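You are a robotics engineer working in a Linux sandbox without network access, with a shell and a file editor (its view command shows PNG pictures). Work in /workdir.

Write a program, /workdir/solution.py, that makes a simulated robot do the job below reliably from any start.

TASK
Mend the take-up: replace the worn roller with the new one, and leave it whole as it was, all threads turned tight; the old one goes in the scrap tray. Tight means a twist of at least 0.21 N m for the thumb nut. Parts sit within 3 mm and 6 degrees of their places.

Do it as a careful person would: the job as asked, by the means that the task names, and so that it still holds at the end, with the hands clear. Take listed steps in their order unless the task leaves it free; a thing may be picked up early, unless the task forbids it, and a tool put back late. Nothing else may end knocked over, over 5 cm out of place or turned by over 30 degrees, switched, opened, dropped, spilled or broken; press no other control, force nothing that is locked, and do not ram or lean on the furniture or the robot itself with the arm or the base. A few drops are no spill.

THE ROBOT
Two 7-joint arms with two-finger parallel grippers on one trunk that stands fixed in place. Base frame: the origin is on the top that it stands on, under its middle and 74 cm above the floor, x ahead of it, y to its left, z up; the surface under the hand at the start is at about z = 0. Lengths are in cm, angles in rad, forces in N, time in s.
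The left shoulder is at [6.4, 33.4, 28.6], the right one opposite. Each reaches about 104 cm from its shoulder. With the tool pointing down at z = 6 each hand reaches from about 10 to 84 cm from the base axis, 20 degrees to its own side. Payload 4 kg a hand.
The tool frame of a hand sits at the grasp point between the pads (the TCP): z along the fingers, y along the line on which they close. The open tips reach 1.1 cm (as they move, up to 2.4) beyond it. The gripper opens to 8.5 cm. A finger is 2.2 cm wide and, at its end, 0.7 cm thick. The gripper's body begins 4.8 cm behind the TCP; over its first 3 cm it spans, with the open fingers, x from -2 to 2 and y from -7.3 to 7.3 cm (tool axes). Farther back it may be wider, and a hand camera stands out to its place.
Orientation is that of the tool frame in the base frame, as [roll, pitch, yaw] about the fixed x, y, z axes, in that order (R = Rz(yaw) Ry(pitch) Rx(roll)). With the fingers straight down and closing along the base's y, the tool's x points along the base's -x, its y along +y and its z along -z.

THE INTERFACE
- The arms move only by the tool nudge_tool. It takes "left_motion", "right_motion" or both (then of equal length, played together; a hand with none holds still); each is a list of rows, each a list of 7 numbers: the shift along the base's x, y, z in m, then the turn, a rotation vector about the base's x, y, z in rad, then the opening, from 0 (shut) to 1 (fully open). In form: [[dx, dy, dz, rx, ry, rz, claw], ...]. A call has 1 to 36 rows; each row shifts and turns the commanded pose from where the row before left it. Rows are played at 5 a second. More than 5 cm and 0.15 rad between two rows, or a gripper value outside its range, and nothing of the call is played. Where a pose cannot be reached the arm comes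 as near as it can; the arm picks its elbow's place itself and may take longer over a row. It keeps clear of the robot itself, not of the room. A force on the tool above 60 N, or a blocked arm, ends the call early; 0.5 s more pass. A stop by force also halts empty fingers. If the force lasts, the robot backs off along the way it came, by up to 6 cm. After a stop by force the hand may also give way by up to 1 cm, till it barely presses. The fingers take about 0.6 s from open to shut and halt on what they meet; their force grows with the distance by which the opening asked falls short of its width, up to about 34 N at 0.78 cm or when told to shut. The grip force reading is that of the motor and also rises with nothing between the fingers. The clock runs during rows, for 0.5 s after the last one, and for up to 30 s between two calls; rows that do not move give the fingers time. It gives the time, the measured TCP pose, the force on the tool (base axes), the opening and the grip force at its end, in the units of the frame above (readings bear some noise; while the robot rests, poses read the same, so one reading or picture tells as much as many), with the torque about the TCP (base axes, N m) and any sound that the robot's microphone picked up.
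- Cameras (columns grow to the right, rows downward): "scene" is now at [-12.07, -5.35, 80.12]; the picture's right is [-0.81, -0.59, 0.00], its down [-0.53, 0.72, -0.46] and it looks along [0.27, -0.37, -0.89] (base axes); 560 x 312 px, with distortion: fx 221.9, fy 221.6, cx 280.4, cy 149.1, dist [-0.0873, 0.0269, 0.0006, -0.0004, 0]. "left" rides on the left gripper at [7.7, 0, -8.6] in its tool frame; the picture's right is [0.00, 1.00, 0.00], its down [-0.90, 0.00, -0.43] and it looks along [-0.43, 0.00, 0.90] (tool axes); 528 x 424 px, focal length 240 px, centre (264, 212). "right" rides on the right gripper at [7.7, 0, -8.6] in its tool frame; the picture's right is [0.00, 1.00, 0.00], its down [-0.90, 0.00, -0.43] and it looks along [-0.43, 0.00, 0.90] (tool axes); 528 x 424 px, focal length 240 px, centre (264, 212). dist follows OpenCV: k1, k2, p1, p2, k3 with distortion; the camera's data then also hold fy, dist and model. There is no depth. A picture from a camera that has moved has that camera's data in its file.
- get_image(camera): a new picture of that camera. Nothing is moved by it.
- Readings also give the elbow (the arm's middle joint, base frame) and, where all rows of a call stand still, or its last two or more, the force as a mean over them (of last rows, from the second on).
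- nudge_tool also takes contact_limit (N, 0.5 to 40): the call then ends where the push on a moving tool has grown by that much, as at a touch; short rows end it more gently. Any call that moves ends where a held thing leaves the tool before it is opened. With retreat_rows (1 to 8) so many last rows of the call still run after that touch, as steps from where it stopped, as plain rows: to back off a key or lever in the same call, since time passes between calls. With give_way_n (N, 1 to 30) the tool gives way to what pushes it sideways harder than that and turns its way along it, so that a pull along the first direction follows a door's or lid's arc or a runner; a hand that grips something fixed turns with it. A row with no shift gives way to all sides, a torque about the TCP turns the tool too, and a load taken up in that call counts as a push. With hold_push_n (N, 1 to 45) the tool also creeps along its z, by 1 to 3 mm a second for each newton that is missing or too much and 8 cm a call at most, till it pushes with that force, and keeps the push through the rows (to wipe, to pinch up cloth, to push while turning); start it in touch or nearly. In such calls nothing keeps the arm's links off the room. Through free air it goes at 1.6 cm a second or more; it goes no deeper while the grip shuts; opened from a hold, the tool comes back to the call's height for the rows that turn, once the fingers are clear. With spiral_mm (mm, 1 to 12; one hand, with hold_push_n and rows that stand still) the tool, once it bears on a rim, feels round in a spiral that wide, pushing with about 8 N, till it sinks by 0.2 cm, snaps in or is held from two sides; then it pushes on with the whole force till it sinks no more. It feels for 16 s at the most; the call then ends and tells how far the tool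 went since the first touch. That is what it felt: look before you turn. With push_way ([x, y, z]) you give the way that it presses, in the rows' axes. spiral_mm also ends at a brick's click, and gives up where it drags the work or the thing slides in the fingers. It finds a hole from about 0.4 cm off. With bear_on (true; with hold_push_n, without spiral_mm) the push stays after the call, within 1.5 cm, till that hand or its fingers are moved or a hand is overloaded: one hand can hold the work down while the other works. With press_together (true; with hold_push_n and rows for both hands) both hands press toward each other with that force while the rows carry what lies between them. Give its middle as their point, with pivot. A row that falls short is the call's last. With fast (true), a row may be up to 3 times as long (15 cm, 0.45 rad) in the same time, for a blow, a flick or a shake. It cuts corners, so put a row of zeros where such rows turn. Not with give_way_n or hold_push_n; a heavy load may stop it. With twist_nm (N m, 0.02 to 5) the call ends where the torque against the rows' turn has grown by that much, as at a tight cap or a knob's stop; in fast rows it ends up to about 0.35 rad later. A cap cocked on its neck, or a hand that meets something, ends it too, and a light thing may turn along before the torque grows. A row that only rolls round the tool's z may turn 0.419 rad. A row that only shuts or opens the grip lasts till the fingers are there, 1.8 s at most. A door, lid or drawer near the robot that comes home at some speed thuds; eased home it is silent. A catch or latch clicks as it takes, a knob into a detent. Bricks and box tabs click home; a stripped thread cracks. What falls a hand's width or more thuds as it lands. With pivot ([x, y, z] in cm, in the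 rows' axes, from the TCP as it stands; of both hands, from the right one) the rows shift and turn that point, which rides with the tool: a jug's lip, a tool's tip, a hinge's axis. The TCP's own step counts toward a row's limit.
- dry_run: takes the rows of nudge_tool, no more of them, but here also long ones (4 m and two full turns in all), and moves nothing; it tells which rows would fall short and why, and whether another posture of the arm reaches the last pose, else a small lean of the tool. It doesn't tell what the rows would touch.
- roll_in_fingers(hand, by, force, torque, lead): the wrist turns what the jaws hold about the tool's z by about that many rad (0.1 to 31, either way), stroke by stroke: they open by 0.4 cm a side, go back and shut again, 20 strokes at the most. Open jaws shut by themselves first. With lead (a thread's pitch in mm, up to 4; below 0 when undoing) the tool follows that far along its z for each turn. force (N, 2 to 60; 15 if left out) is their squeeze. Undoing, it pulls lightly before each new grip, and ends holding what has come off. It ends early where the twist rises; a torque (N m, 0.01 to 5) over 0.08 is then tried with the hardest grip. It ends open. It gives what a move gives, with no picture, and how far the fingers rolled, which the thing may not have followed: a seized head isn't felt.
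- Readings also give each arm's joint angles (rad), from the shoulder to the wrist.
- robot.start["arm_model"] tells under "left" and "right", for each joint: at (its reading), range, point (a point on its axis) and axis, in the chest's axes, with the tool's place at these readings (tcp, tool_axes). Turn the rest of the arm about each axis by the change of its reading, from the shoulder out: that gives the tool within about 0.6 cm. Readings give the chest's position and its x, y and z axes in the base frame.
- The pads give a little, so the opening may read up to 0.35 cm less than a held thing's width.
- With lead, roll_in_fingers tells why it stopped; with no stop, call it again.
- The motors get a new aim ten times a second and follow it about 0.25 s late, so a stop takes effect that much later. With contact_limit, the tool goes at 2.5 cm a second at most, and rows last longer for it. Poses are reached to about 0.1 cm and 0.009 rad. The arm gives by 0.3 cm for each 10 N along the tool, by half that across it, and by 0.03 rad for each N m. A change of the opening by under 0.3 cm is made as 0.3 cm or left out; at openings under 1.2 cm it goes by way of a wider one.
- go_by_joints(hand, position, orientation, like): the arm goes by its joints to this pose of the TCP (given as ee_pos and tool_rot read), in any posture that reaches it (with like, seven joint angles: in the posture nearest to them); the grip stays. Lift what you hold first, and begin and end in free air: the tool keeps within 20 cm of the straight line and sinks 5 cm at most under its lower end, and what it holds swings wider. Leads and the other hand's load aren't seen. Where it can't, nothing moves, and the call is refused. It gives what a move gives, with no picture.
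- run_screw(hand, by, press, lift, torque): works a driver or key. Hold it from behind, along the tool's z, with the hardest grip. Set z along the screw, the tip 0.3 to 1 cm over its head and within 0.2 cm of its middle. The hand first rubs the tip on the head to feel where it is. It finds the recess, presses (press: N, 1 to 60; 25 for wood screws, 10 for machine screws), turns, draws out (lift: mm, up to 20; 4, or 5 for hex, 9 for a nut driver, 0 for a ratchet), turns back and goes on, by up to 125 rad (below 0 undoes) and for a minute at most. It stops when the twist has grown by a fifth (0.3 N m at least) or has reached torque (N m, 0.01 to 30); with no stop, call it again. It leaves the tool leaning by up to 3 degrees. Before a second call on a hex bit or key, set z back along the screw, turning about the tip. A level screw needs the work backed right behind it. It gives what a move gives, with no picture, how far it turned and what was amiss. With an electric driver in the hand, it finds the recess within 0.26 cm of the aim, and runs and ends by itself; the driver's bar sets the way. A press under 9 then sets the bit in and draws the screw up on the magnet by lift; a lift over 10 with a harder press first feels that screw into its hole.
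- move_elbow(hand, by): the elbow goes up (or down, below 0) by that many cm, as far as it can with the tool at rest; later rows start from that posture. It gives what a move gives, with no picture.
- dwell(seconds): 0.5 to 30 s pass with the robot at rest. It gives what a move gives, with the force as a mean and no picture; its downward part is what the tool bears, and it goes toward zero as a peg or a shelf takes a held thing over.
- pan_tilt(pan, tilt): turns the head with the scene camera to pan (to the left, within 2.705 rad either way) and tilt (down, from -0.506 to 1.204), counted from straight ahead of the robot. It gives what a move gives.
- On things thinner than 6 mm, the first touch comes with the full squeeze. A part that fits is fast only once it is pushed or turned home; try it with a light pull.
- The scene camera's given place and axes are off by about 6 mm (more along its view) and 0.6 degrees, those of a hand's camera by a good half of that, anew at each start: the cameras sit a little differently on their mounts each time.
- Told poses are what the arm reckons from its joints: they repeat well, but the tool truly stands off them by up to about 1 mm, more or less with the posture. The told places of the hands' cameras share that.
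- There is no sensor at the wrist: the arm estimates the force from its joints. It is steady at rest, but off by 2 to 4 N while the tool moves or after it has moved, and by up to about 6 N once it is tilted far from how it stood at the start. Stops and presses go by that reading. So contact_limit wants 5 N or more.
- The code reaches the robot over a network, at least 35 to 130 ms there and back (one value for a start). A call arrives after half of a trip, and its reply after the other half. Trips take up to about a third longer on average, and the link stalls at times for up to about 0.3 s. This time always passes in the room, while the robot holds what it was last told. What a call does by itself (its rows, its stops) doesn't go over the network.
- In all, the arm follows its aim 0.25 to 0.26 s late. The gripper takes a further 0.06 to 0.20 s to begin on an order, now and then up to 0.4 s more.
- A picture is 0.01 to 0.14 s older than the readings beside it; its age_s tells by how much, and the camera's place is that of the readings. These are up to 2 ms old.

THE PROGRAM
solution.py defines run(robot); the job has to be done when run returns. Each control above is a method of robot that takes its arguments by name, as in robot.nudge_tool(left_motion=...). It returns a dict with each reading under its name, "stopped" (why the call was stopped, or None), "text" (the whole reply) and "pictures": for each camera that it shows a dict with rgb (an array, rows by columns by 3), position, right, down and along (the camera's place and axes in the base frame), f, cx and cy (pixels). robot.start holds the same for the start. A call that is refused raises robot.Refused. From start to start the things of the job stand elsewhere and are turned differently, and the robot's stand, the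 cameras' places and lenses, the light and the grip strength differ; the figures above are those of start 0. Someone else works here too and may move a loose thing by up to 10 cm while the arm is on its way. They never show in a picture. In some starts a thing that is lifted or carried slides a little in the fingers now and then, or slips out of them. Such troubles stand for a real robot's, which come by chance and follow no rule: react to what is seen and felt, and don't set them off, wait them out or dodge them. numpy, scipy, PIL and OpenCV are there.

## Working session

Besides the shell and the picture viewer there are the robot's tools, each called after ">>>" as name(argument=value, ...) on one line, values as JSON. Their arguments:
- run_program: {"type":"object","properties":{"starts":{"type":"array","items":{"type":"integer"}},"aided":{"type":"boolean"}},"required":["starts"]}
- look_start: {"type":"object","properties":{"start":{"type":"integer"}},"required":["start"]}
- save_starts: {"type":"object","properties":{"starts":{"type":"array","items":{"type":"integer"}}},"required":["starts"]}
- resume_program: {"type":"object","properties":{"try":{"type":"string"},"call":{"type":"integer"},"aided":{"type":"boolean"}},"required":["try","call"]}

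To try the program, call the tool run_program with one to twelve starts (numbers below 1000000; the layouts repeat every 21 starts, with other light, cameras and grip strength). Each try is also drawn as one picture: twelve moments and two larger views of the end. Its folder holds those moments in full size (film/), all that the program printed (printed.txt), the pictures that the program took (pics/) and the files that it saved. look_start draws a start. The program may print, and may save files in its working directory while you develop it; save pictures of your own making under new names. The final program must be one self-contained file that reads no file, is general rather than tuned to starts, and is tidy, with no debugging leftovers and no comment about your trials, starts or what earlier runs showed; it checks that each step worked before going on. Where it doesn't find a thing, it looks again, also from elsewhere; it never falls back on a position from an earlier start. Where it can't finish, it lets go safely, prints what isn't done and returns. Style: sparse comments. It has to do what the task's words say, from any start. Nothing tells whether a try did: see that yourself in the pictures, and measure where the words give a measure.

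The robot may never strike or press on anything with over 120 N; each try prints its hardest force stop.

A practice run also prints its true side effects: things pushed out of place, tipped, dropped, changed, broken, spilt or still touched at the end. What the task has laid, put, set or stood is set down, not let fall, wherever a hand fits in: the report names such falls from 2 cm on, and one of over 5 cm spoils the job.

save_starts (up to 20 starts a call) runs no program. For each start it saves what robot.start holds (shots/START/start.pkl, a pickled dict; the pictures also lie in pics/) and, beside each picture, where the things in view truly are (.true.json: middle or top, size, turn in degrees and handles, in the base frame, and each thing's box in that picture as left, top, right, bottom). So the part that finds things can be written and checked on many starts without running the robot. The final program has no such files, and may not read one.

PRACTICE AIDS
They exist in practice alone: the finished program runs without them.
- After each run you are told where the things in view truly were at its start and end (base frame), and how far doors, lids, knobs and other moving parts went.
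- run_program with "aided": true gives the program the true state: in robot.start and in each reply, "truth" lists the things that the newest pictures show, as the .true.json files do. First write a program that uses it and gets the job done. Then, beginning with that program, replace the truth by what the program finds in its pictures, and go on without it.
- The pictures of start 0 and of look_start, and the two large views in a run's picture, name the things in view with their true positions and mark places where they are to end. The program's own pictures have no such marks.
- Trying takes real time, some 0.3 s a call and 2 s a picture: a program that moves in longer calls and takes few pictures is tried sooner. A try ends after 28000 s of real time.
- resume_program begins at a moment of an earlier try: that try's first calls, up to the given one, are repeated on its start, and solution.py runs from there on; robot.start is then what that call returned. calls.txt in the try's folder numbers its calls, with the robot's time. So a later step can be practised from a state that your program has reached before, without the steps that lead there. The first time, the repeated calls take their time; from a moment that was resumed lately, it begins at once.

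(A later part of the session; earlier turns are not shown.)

```bash
cd /workdir; wc -l src/*.py; cat src/a_geometry.py src/b_models.py src/c_vision.py
```

```text
  200 src/a_geometry.py
  206 src/b_models.py
  258 src/c_vision.py
  263 src/d_arm.py
  358 src/e_cell.py
  504 src/f_job.py
 1789 total
"""Mend the take-up: swap its worn roller for the new one. Lengths are in cm."""
import contextlib
import copy
import functools
import itertools

import cv2
import numpy as np
from scipy.spatial import ConvexHull
from scipy.spatial.transform import Rotation

UP = np.array([0.0, 0.0, 1.0])


class Trouble(Exception):
    """A step did not work out."""


class Setback(Trouble):
    """A try at a step did not work out, and another one may."""


# ---------------------------------------------------------------- poses and solids

def pose(at=(0, 0, 0), turn=(0, 0, 0)):
    """One pose, or one for each row of `turn`."""
    R = Rotation.from_rotvec(np.array(turn, float)).as_matrix()
    T = np.zeros((*R.shape[:-2], 4, 4))
    T[..., :3, :3], T[..., :3, 3], T[..., 3, 3] = R, at, 1
    return T


def flat(x, y, z=0.0, yaw=0.0):
    return pose((x, y, z), (0, 0, yaw))


def inv(T):
    return np.linalg.inv(T)


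def carry(T, points):
    """Points moved by one pose, or by each of a stack of poses."""
    return points @ T[..., :3, :3].swapaxes(-1, -2) + (T[:3, 3] if T.ndim == 2 else T[:, None, :3, 3])


def heading(T):
    return np.arctan2(T[1, 0], T[0, 0])


def rotvec(R):
    return Rotation.from_matrix(R[..., :3, :3]).as_rotvec()


def wrap(angle, period=2 * np.pi):
    return (angle + period / 2) % period - period / 2


def unit(v):
    return v / np.maximum(np.linalg.norm(v, axis=-1, keepdims=True), 1e-9)


def onto(a, b):
    """The least turn that takes one direction onto another."""
    axis = np.cross(a, b)
    return unit(axis + (1e-8, 0, 0)) * np.arctan2(np.linalg.norm(axis), np.dot(a, b))


def gap(A, B):
    return np.linalg.norm(A[:3, 3] - B[:3, 3])


def raised(T, by):
    return pose(UP * by) @ T


class Solid:
    """A convex piece: its corners, face planes and edges."""

    def __init__(self, corners, colour=None, drawn=True):
        self.corners, self.colour, self.drawn = np.array(corners, float), colour, drawn
        self.middle = self.corners.mean(0)
        self.radius = np.linalg.norm(self.corners - self.middle, axis=1).max()
        hull = ConvexHull(self.corners)
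        self.planes = np.unique(hull.equations.round(5) + 0.0, axis=0)
        self.edges = []
        for i, j in itertools.product(range(len(hull.simplices) if drawn else 0), range(3)):
            k = hull.neighbors[i, j]
            n, m = hull.equations[i, :3], hull.equations[k, :3]
            if i < k and n @ m < 0.9999:
                a, b = self.corners[np.delete(hull.simplices[i], j)]
                self.edges.append((a, b, n, m))


def corners(x, y, z):
    return np.array(list(itertools.product(x, y, z)), float)


def box(x, y, z, colour=None, drawn=True):
    return Solid(corners(x, y, z), colour, drawn)


def ring(radius, count=24):
    a = np.arange(count) * 2 * np.pi / count
    return np.stack([np.cos(a), np.sin(a)], 1) * np.reshape(radius, (-1, 1))


def rod(axis, span, radius, colour=None, at=(0, 0, 0), drawn=True, sides=24):
    ends = [np.insert(ring(radius, sides), axis, s, axis=1) for s in span]
    return Solid(np.vstack(ends) + at, colour, drawn)


def limb(a, b, radius):
    ball = radius * unit(np.delete(corners(*[(-1, 0, 1)] * 3), 13, axis=0))
    return Solid(np.vstack([a + ball, b + ball]), drawn=False)


def loop(points, normal):
    """Edges of a closed outline that is drawn on a face."""
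    return [(a, b, normal, normal) for a, b in zip(points, np.roll(points, -1, 0))]


def circle(x, y, z, radius, side=1):
    return loop(np.insert(ring(radius, 16), 2, 0, axis=1) + (x, y, z), UP * side)


def rim(points, z, side):
    """Edges of a level outline, counterclockwise, between a top or bottom face and its walls."""
    return [(a, b, n, unit(np.cross(b - a, UP))) for a, b, n, _ in loop(np.insert(points, 2, z, axis=1), UP * side)]


def rounded(x, y, radius):
    arcs = ring(radius, 24)[1::2]
    return arcs + np.sign(arcs) * (x - radius, y - radius)


def facing(rows, eye):
    """Which edge points face an eye at this place, or at each of these places."""
    a, b = (eye @ n.T > (rows[:, :3] * n).sum(1) for n in (rows[:, 6:9], rows[:, 9:12]))
    return np.where(rows[:, 12] > 0, a | b, a != b)


class Shape:
    """Solids, with points along their edges for matching to pictures."""

    def __init__(self, solids, outlines=(), spacing=0.25):
        self.solids, self.outlines = solids, list(outlines)
        self.colours = np.array([s.colour or "" for s in solids])
        self.corners = np.vstack([s.corners for s in solids])
        self.low, self.high = self.corners.min(0), self.corners.max(0)
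        rows = []
        for a, b, n, m in [e for s in solids for e in s.edges] + self.outlines:
            count = int(np.ceil(np.linalg.norm(b - a) / spacing))
            crease = not 0.8 < n @ m < 0.99999
            for t in (np.arange(count) + 0.5) / count:
                rows.append(np.r_[a + t * (b - a), unit(b - a), n, m, crease])
        self.rows = np.array(rows).reshape(-1, 13)
        self.sparse = np.random.default_rng(0).permutation(self.rows)[:240]

    def depth(self, eye, points, shrink=0.0):
        """Where the sight lines to the points first meet each solid (1 is at the point)."""
        first, sight = np.full((len(self.solids), len(points)), np.inf), points - eye
        lines = unit(sight)
        for row, s in zip(first, self.solids):
            to_middle = s.middle - eye
            near = np.flatnonzero(to_middle @ to_middle - (lines @ to_middle) ** 2 < (s.radius + 0.1) ** 2)
            start = s.planes[:, :3] @ eye + s.planes[:, 3] + shrink
            slope = sight[near] @ s.planes[:, :3].T
            t = -start / np.where(np.abs(slope) < 1e-9, 1e-9, slope)
            enter = np.where(slope < -1e-9, t, 0).max(1)
            hit = enter < np.where(slope >= -1e-9, t, np.inf).min(1)
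            row[near[hit]] = enter[hit]
        return first

    def distance(self, points, within):
        """A lower bound of each point's distance, close where it is under `within`."""
        d = np.linalg.norm(np.maximum(np.maximum(self.low - points, points - self.high), 0), axis=-1)
        near = d < within
        if near.any():
            p = points[near]
            exact = np.min([(p @ s.planes[:, :3].T + s.planes[:, 3]).max(-1) for s in self.solids], 0)
            d[near] = np.where(d[near] > 0, np.maximum(d[near], exact), exact)
        return d


def distances(points, members, within=2.0):
    """How far each point is from the nearest of these (shape, pose) pairs."""
    return np.min([shape.distance(carry(inv(T), points), within) for shape, T in members], 0)


def heights(points, members):
    """The same, with the bench top counted in."""
    return np.minimum(points[..., 2], distances(points, members))


def joined(members):
    """One shape out of several, each at its pose."""
    solids = [Solid(carry(T, s.corners), s.colour, s.drawn) for shape, T in members for s in shape.solids]
    outlines = [(carry(T, a), carry(T, b), T[:3, :3] @ n, T[:3, :3] @ m)
                for shape, T in members for a, b, n, m in shape.outlines]
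    return Shape(solids, outlines)


# ---------------------------------------------------------------- what things look like

STUD_X, STUD_TOP, POST_TOP, PITCH, THREAD = 7.5, 12.9, 10.1, 0.15, 0.9
TIGHT = 0.21  # N m


def frame_shape():
    solids = [box((-10, 10), (-5.47, 5.47), (0, 1.57), "green")]
    for s in (-1, 1):
        post = [corners((s * 6.6, s * 8.4), (-3, 3), (1.57, 9.1)),
                corners((s * 6.83, s * 8.4), (-3, 3), (POST_TOP,))]
        solids += [Solid(np.vstack(post), "green"),
                   rod(2, (POST_TOP, STUD_TOP - 0.05), 0.37, None, (s * STUD_X, 0, 0))]
        for t in (-1, 1):
            lip = [corners((s * 5.55, s * 6.6), (t * 2.15, t * 3), (1.57, 8.8)),
                   corners((s * 5.55, s * 6.6), (t * 2.45, t * 3), (9.75,))]
            solids.append(Solid(np.vstack(lip), "green"))
    return Shape(solids)


def roller_shape(colour):
    solids = [Solid(np.vstack([corners((s * 5.33, s * 6.55), (-2.11, 2.11), (-1.91, 1.91)),
                               corners((s * 5.33, s * 6.55), (-1.91, 1.91), (-2.11, 2.11))]), "cream")
              for s in (-1, 1)]
    if colour == "brown":
        solids += [rod(0, (s * 1.73, s * 4.95), 1.9, colour) for s in (-1, 1)]
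        solids.append(rod(0, (-1.73, 1.73), 1.8, "cream"))
    else:
        solids.append(rod(0, (-4.95, 4.95), 1.9, colour))
    return Shape(solids)


def bar_shape():
    holes = [e for s in (-1, 1) for t in (-1, 1) for e in circle(s * STUD_X, 0, t * 0.6, 0.5, t)]
    return Shape([box((-9, 9), (-1.49, 1.49), (-0.6, 0.6), "yellow")], holes)


def nut_shape():
    star = ring(1.57 - 0.09 * np.cos(np.arange(48) * np.pi / 3), 48)
    outlines = rim(star, 1.1, 1) + rim(star, -0.28, -1) + circle(0, 0, 1.1, 0.45) + circle(0, 0, -1.1, 0.45, -1)
    walls = rim(ring(1.6, 16), 1.1, 1)
    outlines += 2 * [(a, a - 1.38 * UP, n, m) for (a, _, _, n), (*_, m) in zip(walls[1:] + walls, walls)]
    return Shape([rod(2, (-0.28, 1.1), 1.5, "dark", drawn=False), rod(2, (-1.1, -0.28), 0.8)],
                 outlines, spacing=0.15)


def tray_shape():
    foot, top = corners((-8.75, 8.75), (-4.75, 4.75), (0,)), corners((-9.25, 9.25), (-5.25, 5.25), (2.8,))
    walls = [np.vstack([foot[side], top[side]]) for side in ([0, 1], [2, 3], [0, 2], [1, 3])]
    solids = [Solid(np.vstack([w, w - 0.4 * np.sign(w) * (1, 1, 0)]), "red", drawn=False) for w in walls]
    return Shape(solids + [box((-8.7, 8.7), (-4.7, 4.7), (0, 0.4), "red", drawn=False)],
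                 rim(rounded(9.25, 5.25, 1), 2.8, 1) + rim(rounded(8.75, 4.75, 1), 0, -1))


def leaflet_shape():
    """A card that leans on its strut, with the three boldest of its figures."""
    card = pose((0, -9.65, 0), (np.radians(63.1), 0, 0))
    sheet = carry(card, corners((-21, 21), (0, 29.7), (0,)))
    figures = [((-18.5, -11.5), (16.5, 21.5)), ((-8.5, 3.5), (3, 10)), ((6, 19.3), (3, 10.5))]
    solids = [Solid(carry(card, corners(x, y, (0, 0.02))), "ink", drawn=False) for x, y in figures]
    solids += [Solid(carry(card, corners((8.5, 17), (5.3, 8), (0, 0.04))), "yellow", drawn=False),
               Solid(np.vstack([sheet, corners((-21, 21), (9.65,), (0,))]), drawn=False)]
    return Shape(solids, loop(sheet[[0, 2, 3, 1]], card[:3, 2]), spacing=1.0)


def mast_shape():
    return Shape([rod(2, (0, 9), 5.2, at=(-1, 0, 0), drawn=False, sides=12),
                  box((-13, 8.4), (-3.2, 3.2), (8.8, 12.8), drawn=False),
                  limb(np.array([-1.5, 0, 12.6]), np.array([-15.5, 0, 73]), 2.6)])


def tip_reach(width):
    """How far the finger tips stand beyond the TCP at this opening."""
    return 1.1 + 5.3 * (np.sqrt(1 - (width / 11.43 - 0.085) ** 2) - 0.752)


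@functools.lru_cache(None)
def gripper_shape(width):
    w, tip = width / 2, tip_reach(width)
    palm = [corners((-1.6, 1.6), (-3.3, 3.3), (-5.2,)), np.insert(ring(3.9, 12), 2, -8.0, axis=1)]
    solids = [Solid(np.vstack(palm), drawn=False)]
    for s in (-1, 1):
        link = [(w + 0.1, tip - 3.9), (w + 1.3, tip - 3.0), (w + 3.2, tip - 4.3), (6.3, -8), (0.6, -8)]
        solids += [box((-1.15, 1.15), (s * w, s * (w + 1.2)), (tip - 3.9, tip), drawn=False),
                   Solid([(x, s * y, z) for x in (-1.95, 1.95) for y, z in link], drawn=False)]
    return Shape(solids)


def hand_balls(width):
    """The hand, its camera and the wrist as balls: x, y, z, radius in the tool frame."""
    w, tip = width / 2, tip_reach(width)
    balls = [(0, 0, -9, 4.0), (0, 0, -13, 4.5), (0, 0, -18, 4.6), (0, 0, -24, 4.8), (0, 0, -31, 5.5),
             (7.6, 0, -9.8, 1.7), (-4.2, 0, -8.8, 1.6), (-4.2, 0, -11, 1.6)]
    for s in (-1, 1):
        balls += [(x, s * (w + 0.4), tip - back, 0.4 + 0.1 * (back > 1))
                  for x in (-0.7, 0.7) for back in (0.4, 1.5, 2.6)]
        balls += [(0, s * (w + 1.7), tip - 4.9, 1.7), (-0.7, s * 5.3, -7, 1.9), (0.7, s * 5.3, -7, 1.9)]
    return np.array(balls)


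DOWN = np.diag([1.0, -1.0, -1.0])


def tool_pose(at, yaw, pitch=0.0):
    """Fingers down and the camera toward yaw; pitch lifts the camera's side."""
    T = flat(*at, yaw)
    T[:3, :3] = T[:3, :3] @ DOWN
    return T @ pose(turn=(0, pitch, 0))


def grasps(yaws, leans, pitches, backs, shifts=(0,), height=0.0):
    """Tool poses in a part's frame (angles in degrees), and the cost of each one's poorer hold."""
    options = list(itertools.product(np.radians(yaws), np.radians(leans), np.radians(pitches), backs, shifts))
    poses = [pose((shift, 0, height), (lean, 0, 0)) @ tool_pose((0, 0, 0), yaw, pitch) @ pose(-back * UP)
             for yaw, lean, pitch, back, shift in options]
    return np.array(poses), np.array([2 * (back - backs[0]) + 4 * abs(shift) for *_, back, shift in options])


class Thing:
    """A thing on the bench. Its pose T is in the base frame, or in its holder's if it has one."""

    def __init__(self, name, shape, period=np.pi, sides=UP[None]):
        self.name, self.shape, self.period = name, shape, period
        self.attitudes = np.array([pose(-(shape.corners @ up).min() * UP, onto(up, UP)) for up in sides])
        self.rest = self.attitudes[0]
        self.size = np.linalg.norm((shape.high - shape.low)[:2])
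        self.spins = np.eye(4)[None]
        self.T = self.holder = None

    @property
    def where(self):
        return self.T if self.holder is None else self.holder.where @ self.T

    @property
    def known(self):
        return self.T is not None and (not isinstance(self.holder, Thing) or self.holder.known)

    @property
    def askew(self):
        return self.holder is None and not np.allclose(self.T, self.resting(self.T), atol=0.01)

    def put(self, where, holder=None):
        self.T, self.holder = where if holder is None else inv(holder.where) @ where, holder

    def resting(self, T):
        """The nearest pose in which it lies on the bench with one of its sides up."""
        *up, height = max(self.attitudes[:, 2], key=lambda row: row[:3] @ T[2, :3])
        return pose((*T[:2, 3], height), rotvec(T @ pose(turn=onto(up, T[2, :3]))))


class Part(Thing):
    """A part of the take-up. Its middle is at the entry height when it meets the frame from above.

    It comes to rest there at its slot and is fast at its seat. It looks the same after each of its rolls.
    """

    tumbles = pose(turn=np.radians([(0, 0, 0), (45, 0, 0), (90, 0, 0), (180, 0, 0), (0, 90, 0)]))

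    def __init__(self, name, shape, width, holds, seat, entry, rolls=1, period=np.pi, rim_sides=4):
        super().__init__(name, shape, period, np.vstack([UP, np.insert(ring(1, rim_sides), 2, 0, axis=1), -UP]))
        self.width, (self.grasps, self.grasp_costs), self.seat, self.entry = width, holds, seat, entry
        self.rolls = pose(turn=corners(np.arange(rolls) * 2 * np.pi / rolls, (0,), (0,)))
< truncated lines 373-417 >
...------------------- seeing

# Lightness, red over green and green over blue (the bench top has 1, 0, 0), then their tolerances.
COLOURS = {"yellow": ((0.95, 0.24, 0.70), (0.70, 0.25, 0.42)),
           "green": ((0.55, -0.20, 0.05), (0.50, 0.13, 0.16)),
           "red": ((0.68, 1.05, -0.03), (0.70, 0.60, 0.30)),
           "blue": ((0.80, -0.58, -0.28), (0.80, 0.42, 0.26)),
           "dark": ((0.33, 0.02, -0.04), (0.33, 0.16, 0.20)),
           "brown": ((0.48, 0.27, 0.15), (0.40, 0.20, 0.16)),
           "ink": ((0.35, -0.10, 0.05), (0.35, 0.70, 0.60)),
           "bench": ((1.1, 0.0, 0.0), (0.75, 0.11, 0.11)),
           "cream": ((1.25, 0.04, 0.08), (0.80, 0.09, 0.055))}


def colour_signs(rgb):
    """For each colour a map from -1 (not there) to 1.

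    "Dark" is also grey with a sheen, if darker than its surroundings. "Shiny" is where the light changes fast.
    """
    smooth = cv2.GaussianBlur(rgb.astype(np.float32), (0, 0), 0.8) + 4
    light = smooth.mean(2)
    plain = (np.ptp(smooth, axis=2) < 0.3 * light) & (light >= np.percentile(light, 40))
    r, g, b = (smooth / np.median(smooth[plain] if plain.any() else smooth[0], 0)).transpose(2, 0, 1)
    light = (r + g + b) / 3
    tint = np.dstack([light, (r - g) / light, (g - b) / light])
    signs = {name: 3 - 3 * np.linalg.norm((tint - middle) / spread, axis=2)
             for name, (middle, spread) in COLOURS.items()}
    darker = 1 - light / cv2.morphologyEx(light, cv2.MORPH_CLOSE, np.ones((55, 55)))
    greyish = 3 - 3 * np.linalg.norm((tint - COLOURS["dark"][0])[..., 1:], axis=2) / 0.12
    signs["dark"] = np.maximum(signs["dark"], np.minimum(darker / 0.08 - 2.5, greyish))
    signs["shiny"] = cv2.morphologyEx(np.log(light), cv2.MORPH_GRADIENT, np.ones((7, 7))) / 0.1 - 2
    return {name: np.clip(sign, -1, 1).astype(np.float32) for name, sign in signs.items()}


def sample(image, uv, method=cv2.INTER_LINEAR):
    uv = uv.astype(np.float32)
    return cv2.remap(image, uv[..., 0], uv[..., 1], method, borderMode=cv2.BORDER_REPLICATE)


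class Shot:
    """A picture freed of distortion. Screens are (shape, pose) pairs that may hide things in it."""

    STEP = 4

    def __init__(self, picture, screens, fix):
        self.f, self.centre = picture["f"], np.array([picture["cx"], picture["cy"]]) - 0.5
        rgb = np.asarray(picture["rgb"])
        if picture.get("dist") is not None:
            lens, ideal = (np.array([[self.f, 0, self.centre[0]], [0, fy, self.centre[1]], [0, 0, 1]])
                           for fy in (picture["fy"], self.f))
            rgb = cv2.undistort(rgb, lens, np.array(picture["dist"], float), None, ideal)
        axes = np.array([picture["right"], picture["down"], picture["along"]]).T
        self.told = pose(picture["position"], rotvec(axes))
        self.camera = self.told @ fix
        self.size = np.array(rgb.shape[1::-1])
        self.tone = cv2.GaussianBlur(np.sqrt(rgb.astype(np.float32) / 255 + 0.02), (0, 0), 0.7)
        self.signs = colour_signs(rgb)
        self.grid = np.dstack(np.meshgrid(*[np.arange(0, n + self.STEP, self.STEP) for n in self.size]))
        self.robot = np.full(self.grid.shape[:2], np.inf)
        self.robot = cv2.erode(self.depths(screens), np.ones((3, 3)))

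    def project(self, points, camera=None):
        p = carry(inv(self.camera if camera is None else camera), points)
        return p[..., :2] / np.maximum(p[..., 2:], 0.5) * self.f + self.centre, p[..., 2]

    def layers(self, shape, T):
        """The depth of each solid of a shape on the coarse grid of pixels."""
        rays = np.insert((self.grid.reshape(-1, 2) - self.centre) / self.f, 2, 1, axis=1)
        to_shape = inv(T) @ self.camera
        return shape.depth(to_shape[:3, 3], carry(to_shape, rays)).reshape(-1, *self.grid.shape[:2])

    def depths(self, screens):
        return np.min([self.robot] + [self.layers(*screen).min(0) for screen in screens], 0)

    def shows(self, uv, depth, nearest):
        inside = (depth > 2) & (uv > 4).all(-1) & (uv < self.size - 5).all(-1)
        cell = np.rint(np.clip(uv, 0, self.size - 1) / self.STEP).astype(int)
        return inside & (depth < nearest[cell[..., 1], cell[..., 0]])

    def edges(self, shape, T, screens):
        """The shape's edge points that should show, their pixels and the normals there."""
        eye = self.camera[:3, 3]
        rows = shape.rows[facing(shape.rows, carry(inv(T), eye))]
        local, along = rows[:, :3], rows[:, 3:6]
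        points = carry(T, local)
        uv, depth = self.project(points)
        tangent = self.project(carry(T, local + 0.01 * along))[0] - uv
        seen = self.shows(uv, depth, self.robot) & (np.linalg.norm(tangent, axis=1) * depth > 0.0025 * self.f)
        for other, place in [(shape, T), *screens]:
            shrink, slack = (0.03, 0.12) if other is shape else (-0.03, 0.25)
            first = other.depth(carry(inv(place), eye), carry(inv(place), points[seen]), shrink).min(0)
            seen[seen] = first > 1 - slack / depth[seen]
        return local[seen], uv[seen], unit(tangent[seen])[:, ::-1] * (-1, 1)

    def nearest_edges(self, uv, normals, reach):
        """How far along each normal the likeliest edge lies, and how strong it is."""
        steps = np.arange(-reach - 1, reach + 1.01, 0.5)
        line = uv[:, None] + steps[:, None] * normals[:, None]
        sideways = normals[:, None, ::-1] * (1, -1)
        profile = sum(sample(self.tone, line + s * sideways, cv2.INTER_CUBIC) for s in (-1, 0, 1)) / 3
        slope = np.linalg.norm(profile[:, 2:] - profile[:, :-2], axis=2)
        before, here, after, steps = slope[:, :-2], slope[:, 1:-1], slope[:, 2:], steps[2:-2]
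        strength = np.where((here >= before) & (here > after), np.minimum(here / 0.1, 1), 0)
        best = np.arange(len(uv)), (strength * np.exp(-0.5 * (steps / (0.6 * reach)) ** 2)).argmax(1)
        peak = 0.25 * (before - after)[best] / np.minimum((before - 2 * here + after)[best], -1e-6)
        return steps[best[1]] + np.clip(peak, -0.25, 0.25), strength[best]

    def likeness(self, shape, T, screens):
        """From 0 to 1: how well outline and colours bear out a shape at this pose."""
        _, uv, normals = self.edges(shape, T, screens)
        if len(uv) < min(0.1 * len(shape.rows), 60):
            return 0.0
        offset, strength = self.nearest_edges(uv, normals, 2)
        outline = (np.exp(-0.5 * offset ** 2) * np.minimum(strength / 0.25, 1)).mean()
        layers = self.layers(shape, T)
        seen = self.shows(self.grid, layers.min(0), self.depths(screens))
        votes = [self.signs[c][v, u] for c, (u, v) in zip(shape.colours[layers.argmin(0)[seen]], self.grid[seen]) if c]
        return outline * min(1, 0.8 + 0.8 * np.mean(votes)) if votes else 0.0

    def candidates(self, thing, screens, around, radius, count=4):
        """Resting poses at which each colour of the thing shows in its place and not round it."""
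        cell, reach = np.clip(thing.size / 40, 0.35, 1.0), radius + thing.size / 2 + 2
        steps = np.arange(-reach, reach, cell)
        places = np.dstack(np.meshgrid(around[0] + steps, around[1] + steps))
        nearest = self.depths(screens)

        @functools.lru_cache(None)
        def from_above(colour, height):
            uv, depth = self.project(np.insert(places, 2, height, axis=2))
            return sample(self.signs[colour], uv) * self.shows(uv, depth, nearest)

        def vote(colour, levels, yaw):
            total = 0.0
            for height, weights in levels.items():
                turn = cv2.getRotationMatrix2D((len(weights) // 2,) * 2, -np.degrees(yaw), 1)
                total += cv2.filter2D(from_above(colour, height), -1, cv2.warpAffine(weights, turn, weights.shape))
            return total

        marks = top_view(thing.shape, thing.rest, cell)
        yaws = np.arange(0, thing.period, np.clip(4 * cell / thing.size, 0.1, 0.5))
        scores = np.array([sum(share * (1 + vote(colour, inside, yaw)) * (1 - vote(colour, around_it, yaw)) / 4
                               for colour, share, inside, around_it in marks) for yaw in yaws])
        score, turn = scores.max(0), yaws[scores.argmax(0)]
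        peaks = (score == cv2.dilate(score, np.ones((5, 5)))) & (score > 0.33)
        peaks &= np.linalg.norm(places - around[:2], axis=2) < radius
        found = [(s, flat(*p, 0, a) @ thing.rest) for s, p, a in zip(score[peaks], places[peaks], turn[peaks])]
        return sorted(found, key=lambda f: -f[0])[:count]

    def edge_distances(self):
        """For each of eight directions, how far each pixel is from an edge that runs that way."""
        dx, dy = (cv2.Sobel(self.tone, -1, *order) for order in ((1, 0), (0, 1)))
        way = np.take_along_axis(np.arctan2(dx, -dy), np.hypot(dx, dy).argmax(2)[..., None], 2)[..., 0]
        lines = cv2.Canny(np.uint8(250 * self.tone), 22, 40, L2gradient=True) > 0
        return np.array([cv2.distanceTransform(np.uint8(~lines | (np.abs(wrap(way - a, np.pi)) > 0.33)), cv2.DIST_L2, 3)
                         for a in np.arange(8) * np.pi / 8])

    def rough_likeness(self, part, poses, screens, colour, nearest, blur):
        """A quick likeness for many poses, less for those that float or sink in; `blur` is the leeway in cm."""
        rows = part.shape.sparse
        i, k = np.nonzero(facing(rows, carry(inv(poses), self.camera[None, :3, 3])[:, 0]))
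        uv, depth = self.project(carry(poses, rows[:, :3])[i, k])
        du, dv = (self.project(carry(poses, rows[:, :3] + 0.05 * rows[:, 3:6])[i, k])[0] - uv).T
        seen = self.shows(uv, depth, nearest)
        u, v = np.rint(uv[seen]).astype(int).T
        distance = self.edge_distances[np.rint(np.arctan2(dv, du)[seen] * 8 / np.pi).astype(int) % 8, v, u]
        hits = np.exp(-distance / np.maximum(blur * self.f / depth[seen], 1))
        outline = np.bincount(i[seen], hits, len(poses)) / np.bincount(i, 0.25 + 0.75 * seen, len(poses))
        uv, depth = self.project(carry(poses, part.flesh))
        colours = (1 + (sample(colour, uv) * self.shows(uv, depth, nearest)).mean(1)) / 2
        footing = heights(carry(poses, rows[:40, :3]), screens).min(1)
        return outline * colours * np.exp(-np.maximum(np.abs(footing - 0.25) - 0.55, 0) / 4)

    def askew_candidates(self, part, screens, around, radius, rng):
        """Poses at any height and tilt that fit, found by trying many of each kind and bettering the best."""
        nearest = self.depths(screens) + 1.5
        colour = np.max([self.signs[c] for c in set(part.shape.colours) if c], 0)
        wild = rng.choice([0, 0.25, 1], (400, 1000, 1))
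        places = np.r_[around[:2], 0] + rng.normal(0, 0.4 * radius, (400, 1000, 3)) * (1, 1, 0)
        places += UP * (part.rest[2, 3] + np.abs(rng.normal(0, 7 * wild)))
        uv, depth = self.project(places)
        likely = np.flatnonzero((sample(cv2.dilate(colour, np.ones((9, 9))), uv) > 0) & self.shows(uv, depth, nearest))
        for tumble in part.tumbles if len(likely) else []:
            seeds = rng.choice(likely, 4800)
            spin, tilt = UP * rng.uniform(-np.pi, np.pi, (4800, 1)), rng.normal(0, 0.8 * wild.flat[seeds], (3, 4800)).T
            poses = pose(places.reshape(-1, 3)[seeds], spin) @ pose(turn=tilt) @ tumble
            for count, blur in ((60, 0.7), (40, 0.6), (24, 0.45), (16, 0.3), (10, 0.2), (6, 0.15), (4, 0.1)):
                scores = self.rough_likeness(part, poses, screens, colour, nearest, blur).reshape(-1, 16)
                top = np.argsort(-scores.max(1))[:count]
                best = poses[16 * top + scores[top].argmax(1)]
                poses, steps = np.repeat(best, 16, 0), blur * np.tile(np.linspace(0, 1, 16), count)[:, None]
                sight = unit(poses[:, :3, 3] - self.camera[:3, 3])
                poses[:, :3, 3] += rng.normal(0, 0.8 * steps * np.ones(3)) + rng.normal(0, 3 * steps) * sight
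                poses = poses @ pose(turn=rng.normal(0, steps * part.looseness))
            yield from best


def top_view(shape, T, cell):
    """For each colour seen from above: its share, then its cells and those round it, by height."""
    half = int(np.linalg.norm(np.maximum(-shape.low, shape.high)[:2]) / cell) + 5
    steps = np.arange(-half, half + 1) * cell
    ground = corners(steps, steps, (0,))[:, [1, 0, 2]]
    heights = 1e4 * (1 - shape.depth(carry(inv(T), 1e4 * UP), carry(inv(T), ground)))
    top = np.maximum(heights.max(0), -1).reshape(len(steps), -1)
    colours = shape.colours[heights.argmax(0)].reshape(top.shape)
    patches = {str(c): np.where(colours == c, top, -1) for c in np.unique(colours[top >= 0]) if c}
    total = sum(np.sqrt((patch >= 0).sum()) for patch in patches.values())

    def by_height(cells, height):
        level = np.round(height / (2 * cell)) * 2 * cell
        return {h: np.float32((cells & (level == h)) / cells.sum()) for h in np.unique(level[cells])}

    marks = []
    for colour, patch in patches.items():
        near, far = (cv2.dilate(patch, np.ones((n, n))) for n in (3, 7))
        marks.append((colour, np.sqrt((patch >= 0).sum()) / total,
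                      by_height(patch >= 0, patch), by_height((far >= 0) & (near < 0), far)))
    return marks


def refine(shape, T, shots, screens, spread, reaches=(7, 4, 2.5, 2), axes=np.eye(4), camera_spread=(1e-5,) * 6):
    """Fit a shape's edges to pictures. Returns its pose and a correction of the camera's.

    The spreads say how far each may be off: shifts, then turns, the shape's along the given axes.
    """
    middle = pose(T[:3, 3], rotvec(axes))
    spreads, x = np.r_[spread, camera_spread], np.zeros(12)
    cameras = [shot.camera for shot in shots]

    def placed(x):
        return middle @ pose(x[:3], x[3:6]) @ inv(middle) @ T, pose(x[6:9], x[9:])

    for reach in reaches:
        matches, weights = [], []
        for shot, camera in zip(shots, cameras):
            view = copy.copy(shot)
            view.camera = camera @ placed(x)[1]
            points, uv, normals = view.edges(shape, placed(x)[0], screens)
            if len(points):
                offset, strength = view.nearest_edges(uv, normals, reach)
                matches.append((shot, camera, points, uv + offset[:, None] * normals, normals))
                weights.append(strength)
        if not matches:
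            break

        def misses(x):
            place, fix = placed(x)
            return np.concatenate([((shot.project(carry(place, points), camera @ fix)[0] - uv) * normals).sum(1)
                                   for shot, camera, points, uv, normals in matches])

        slopes = (np.stack([misses(x + 1e-5 * e) for e in np.eye(12)], 1) - misses(x)[:, None]) / 1e-5
        for _ in range(4):
            miss = misses(x)
            weighted = slopes.T * np.concatenate(weights) / (1 + (miss / (0.25 * reach)) ** 2) / 1.5
            x -= np.linalg.solve(weighted @ slopes + np.diag(spreads ** -2), weighted @ miss + x / spreads ** 2)
    return placed(x)
```

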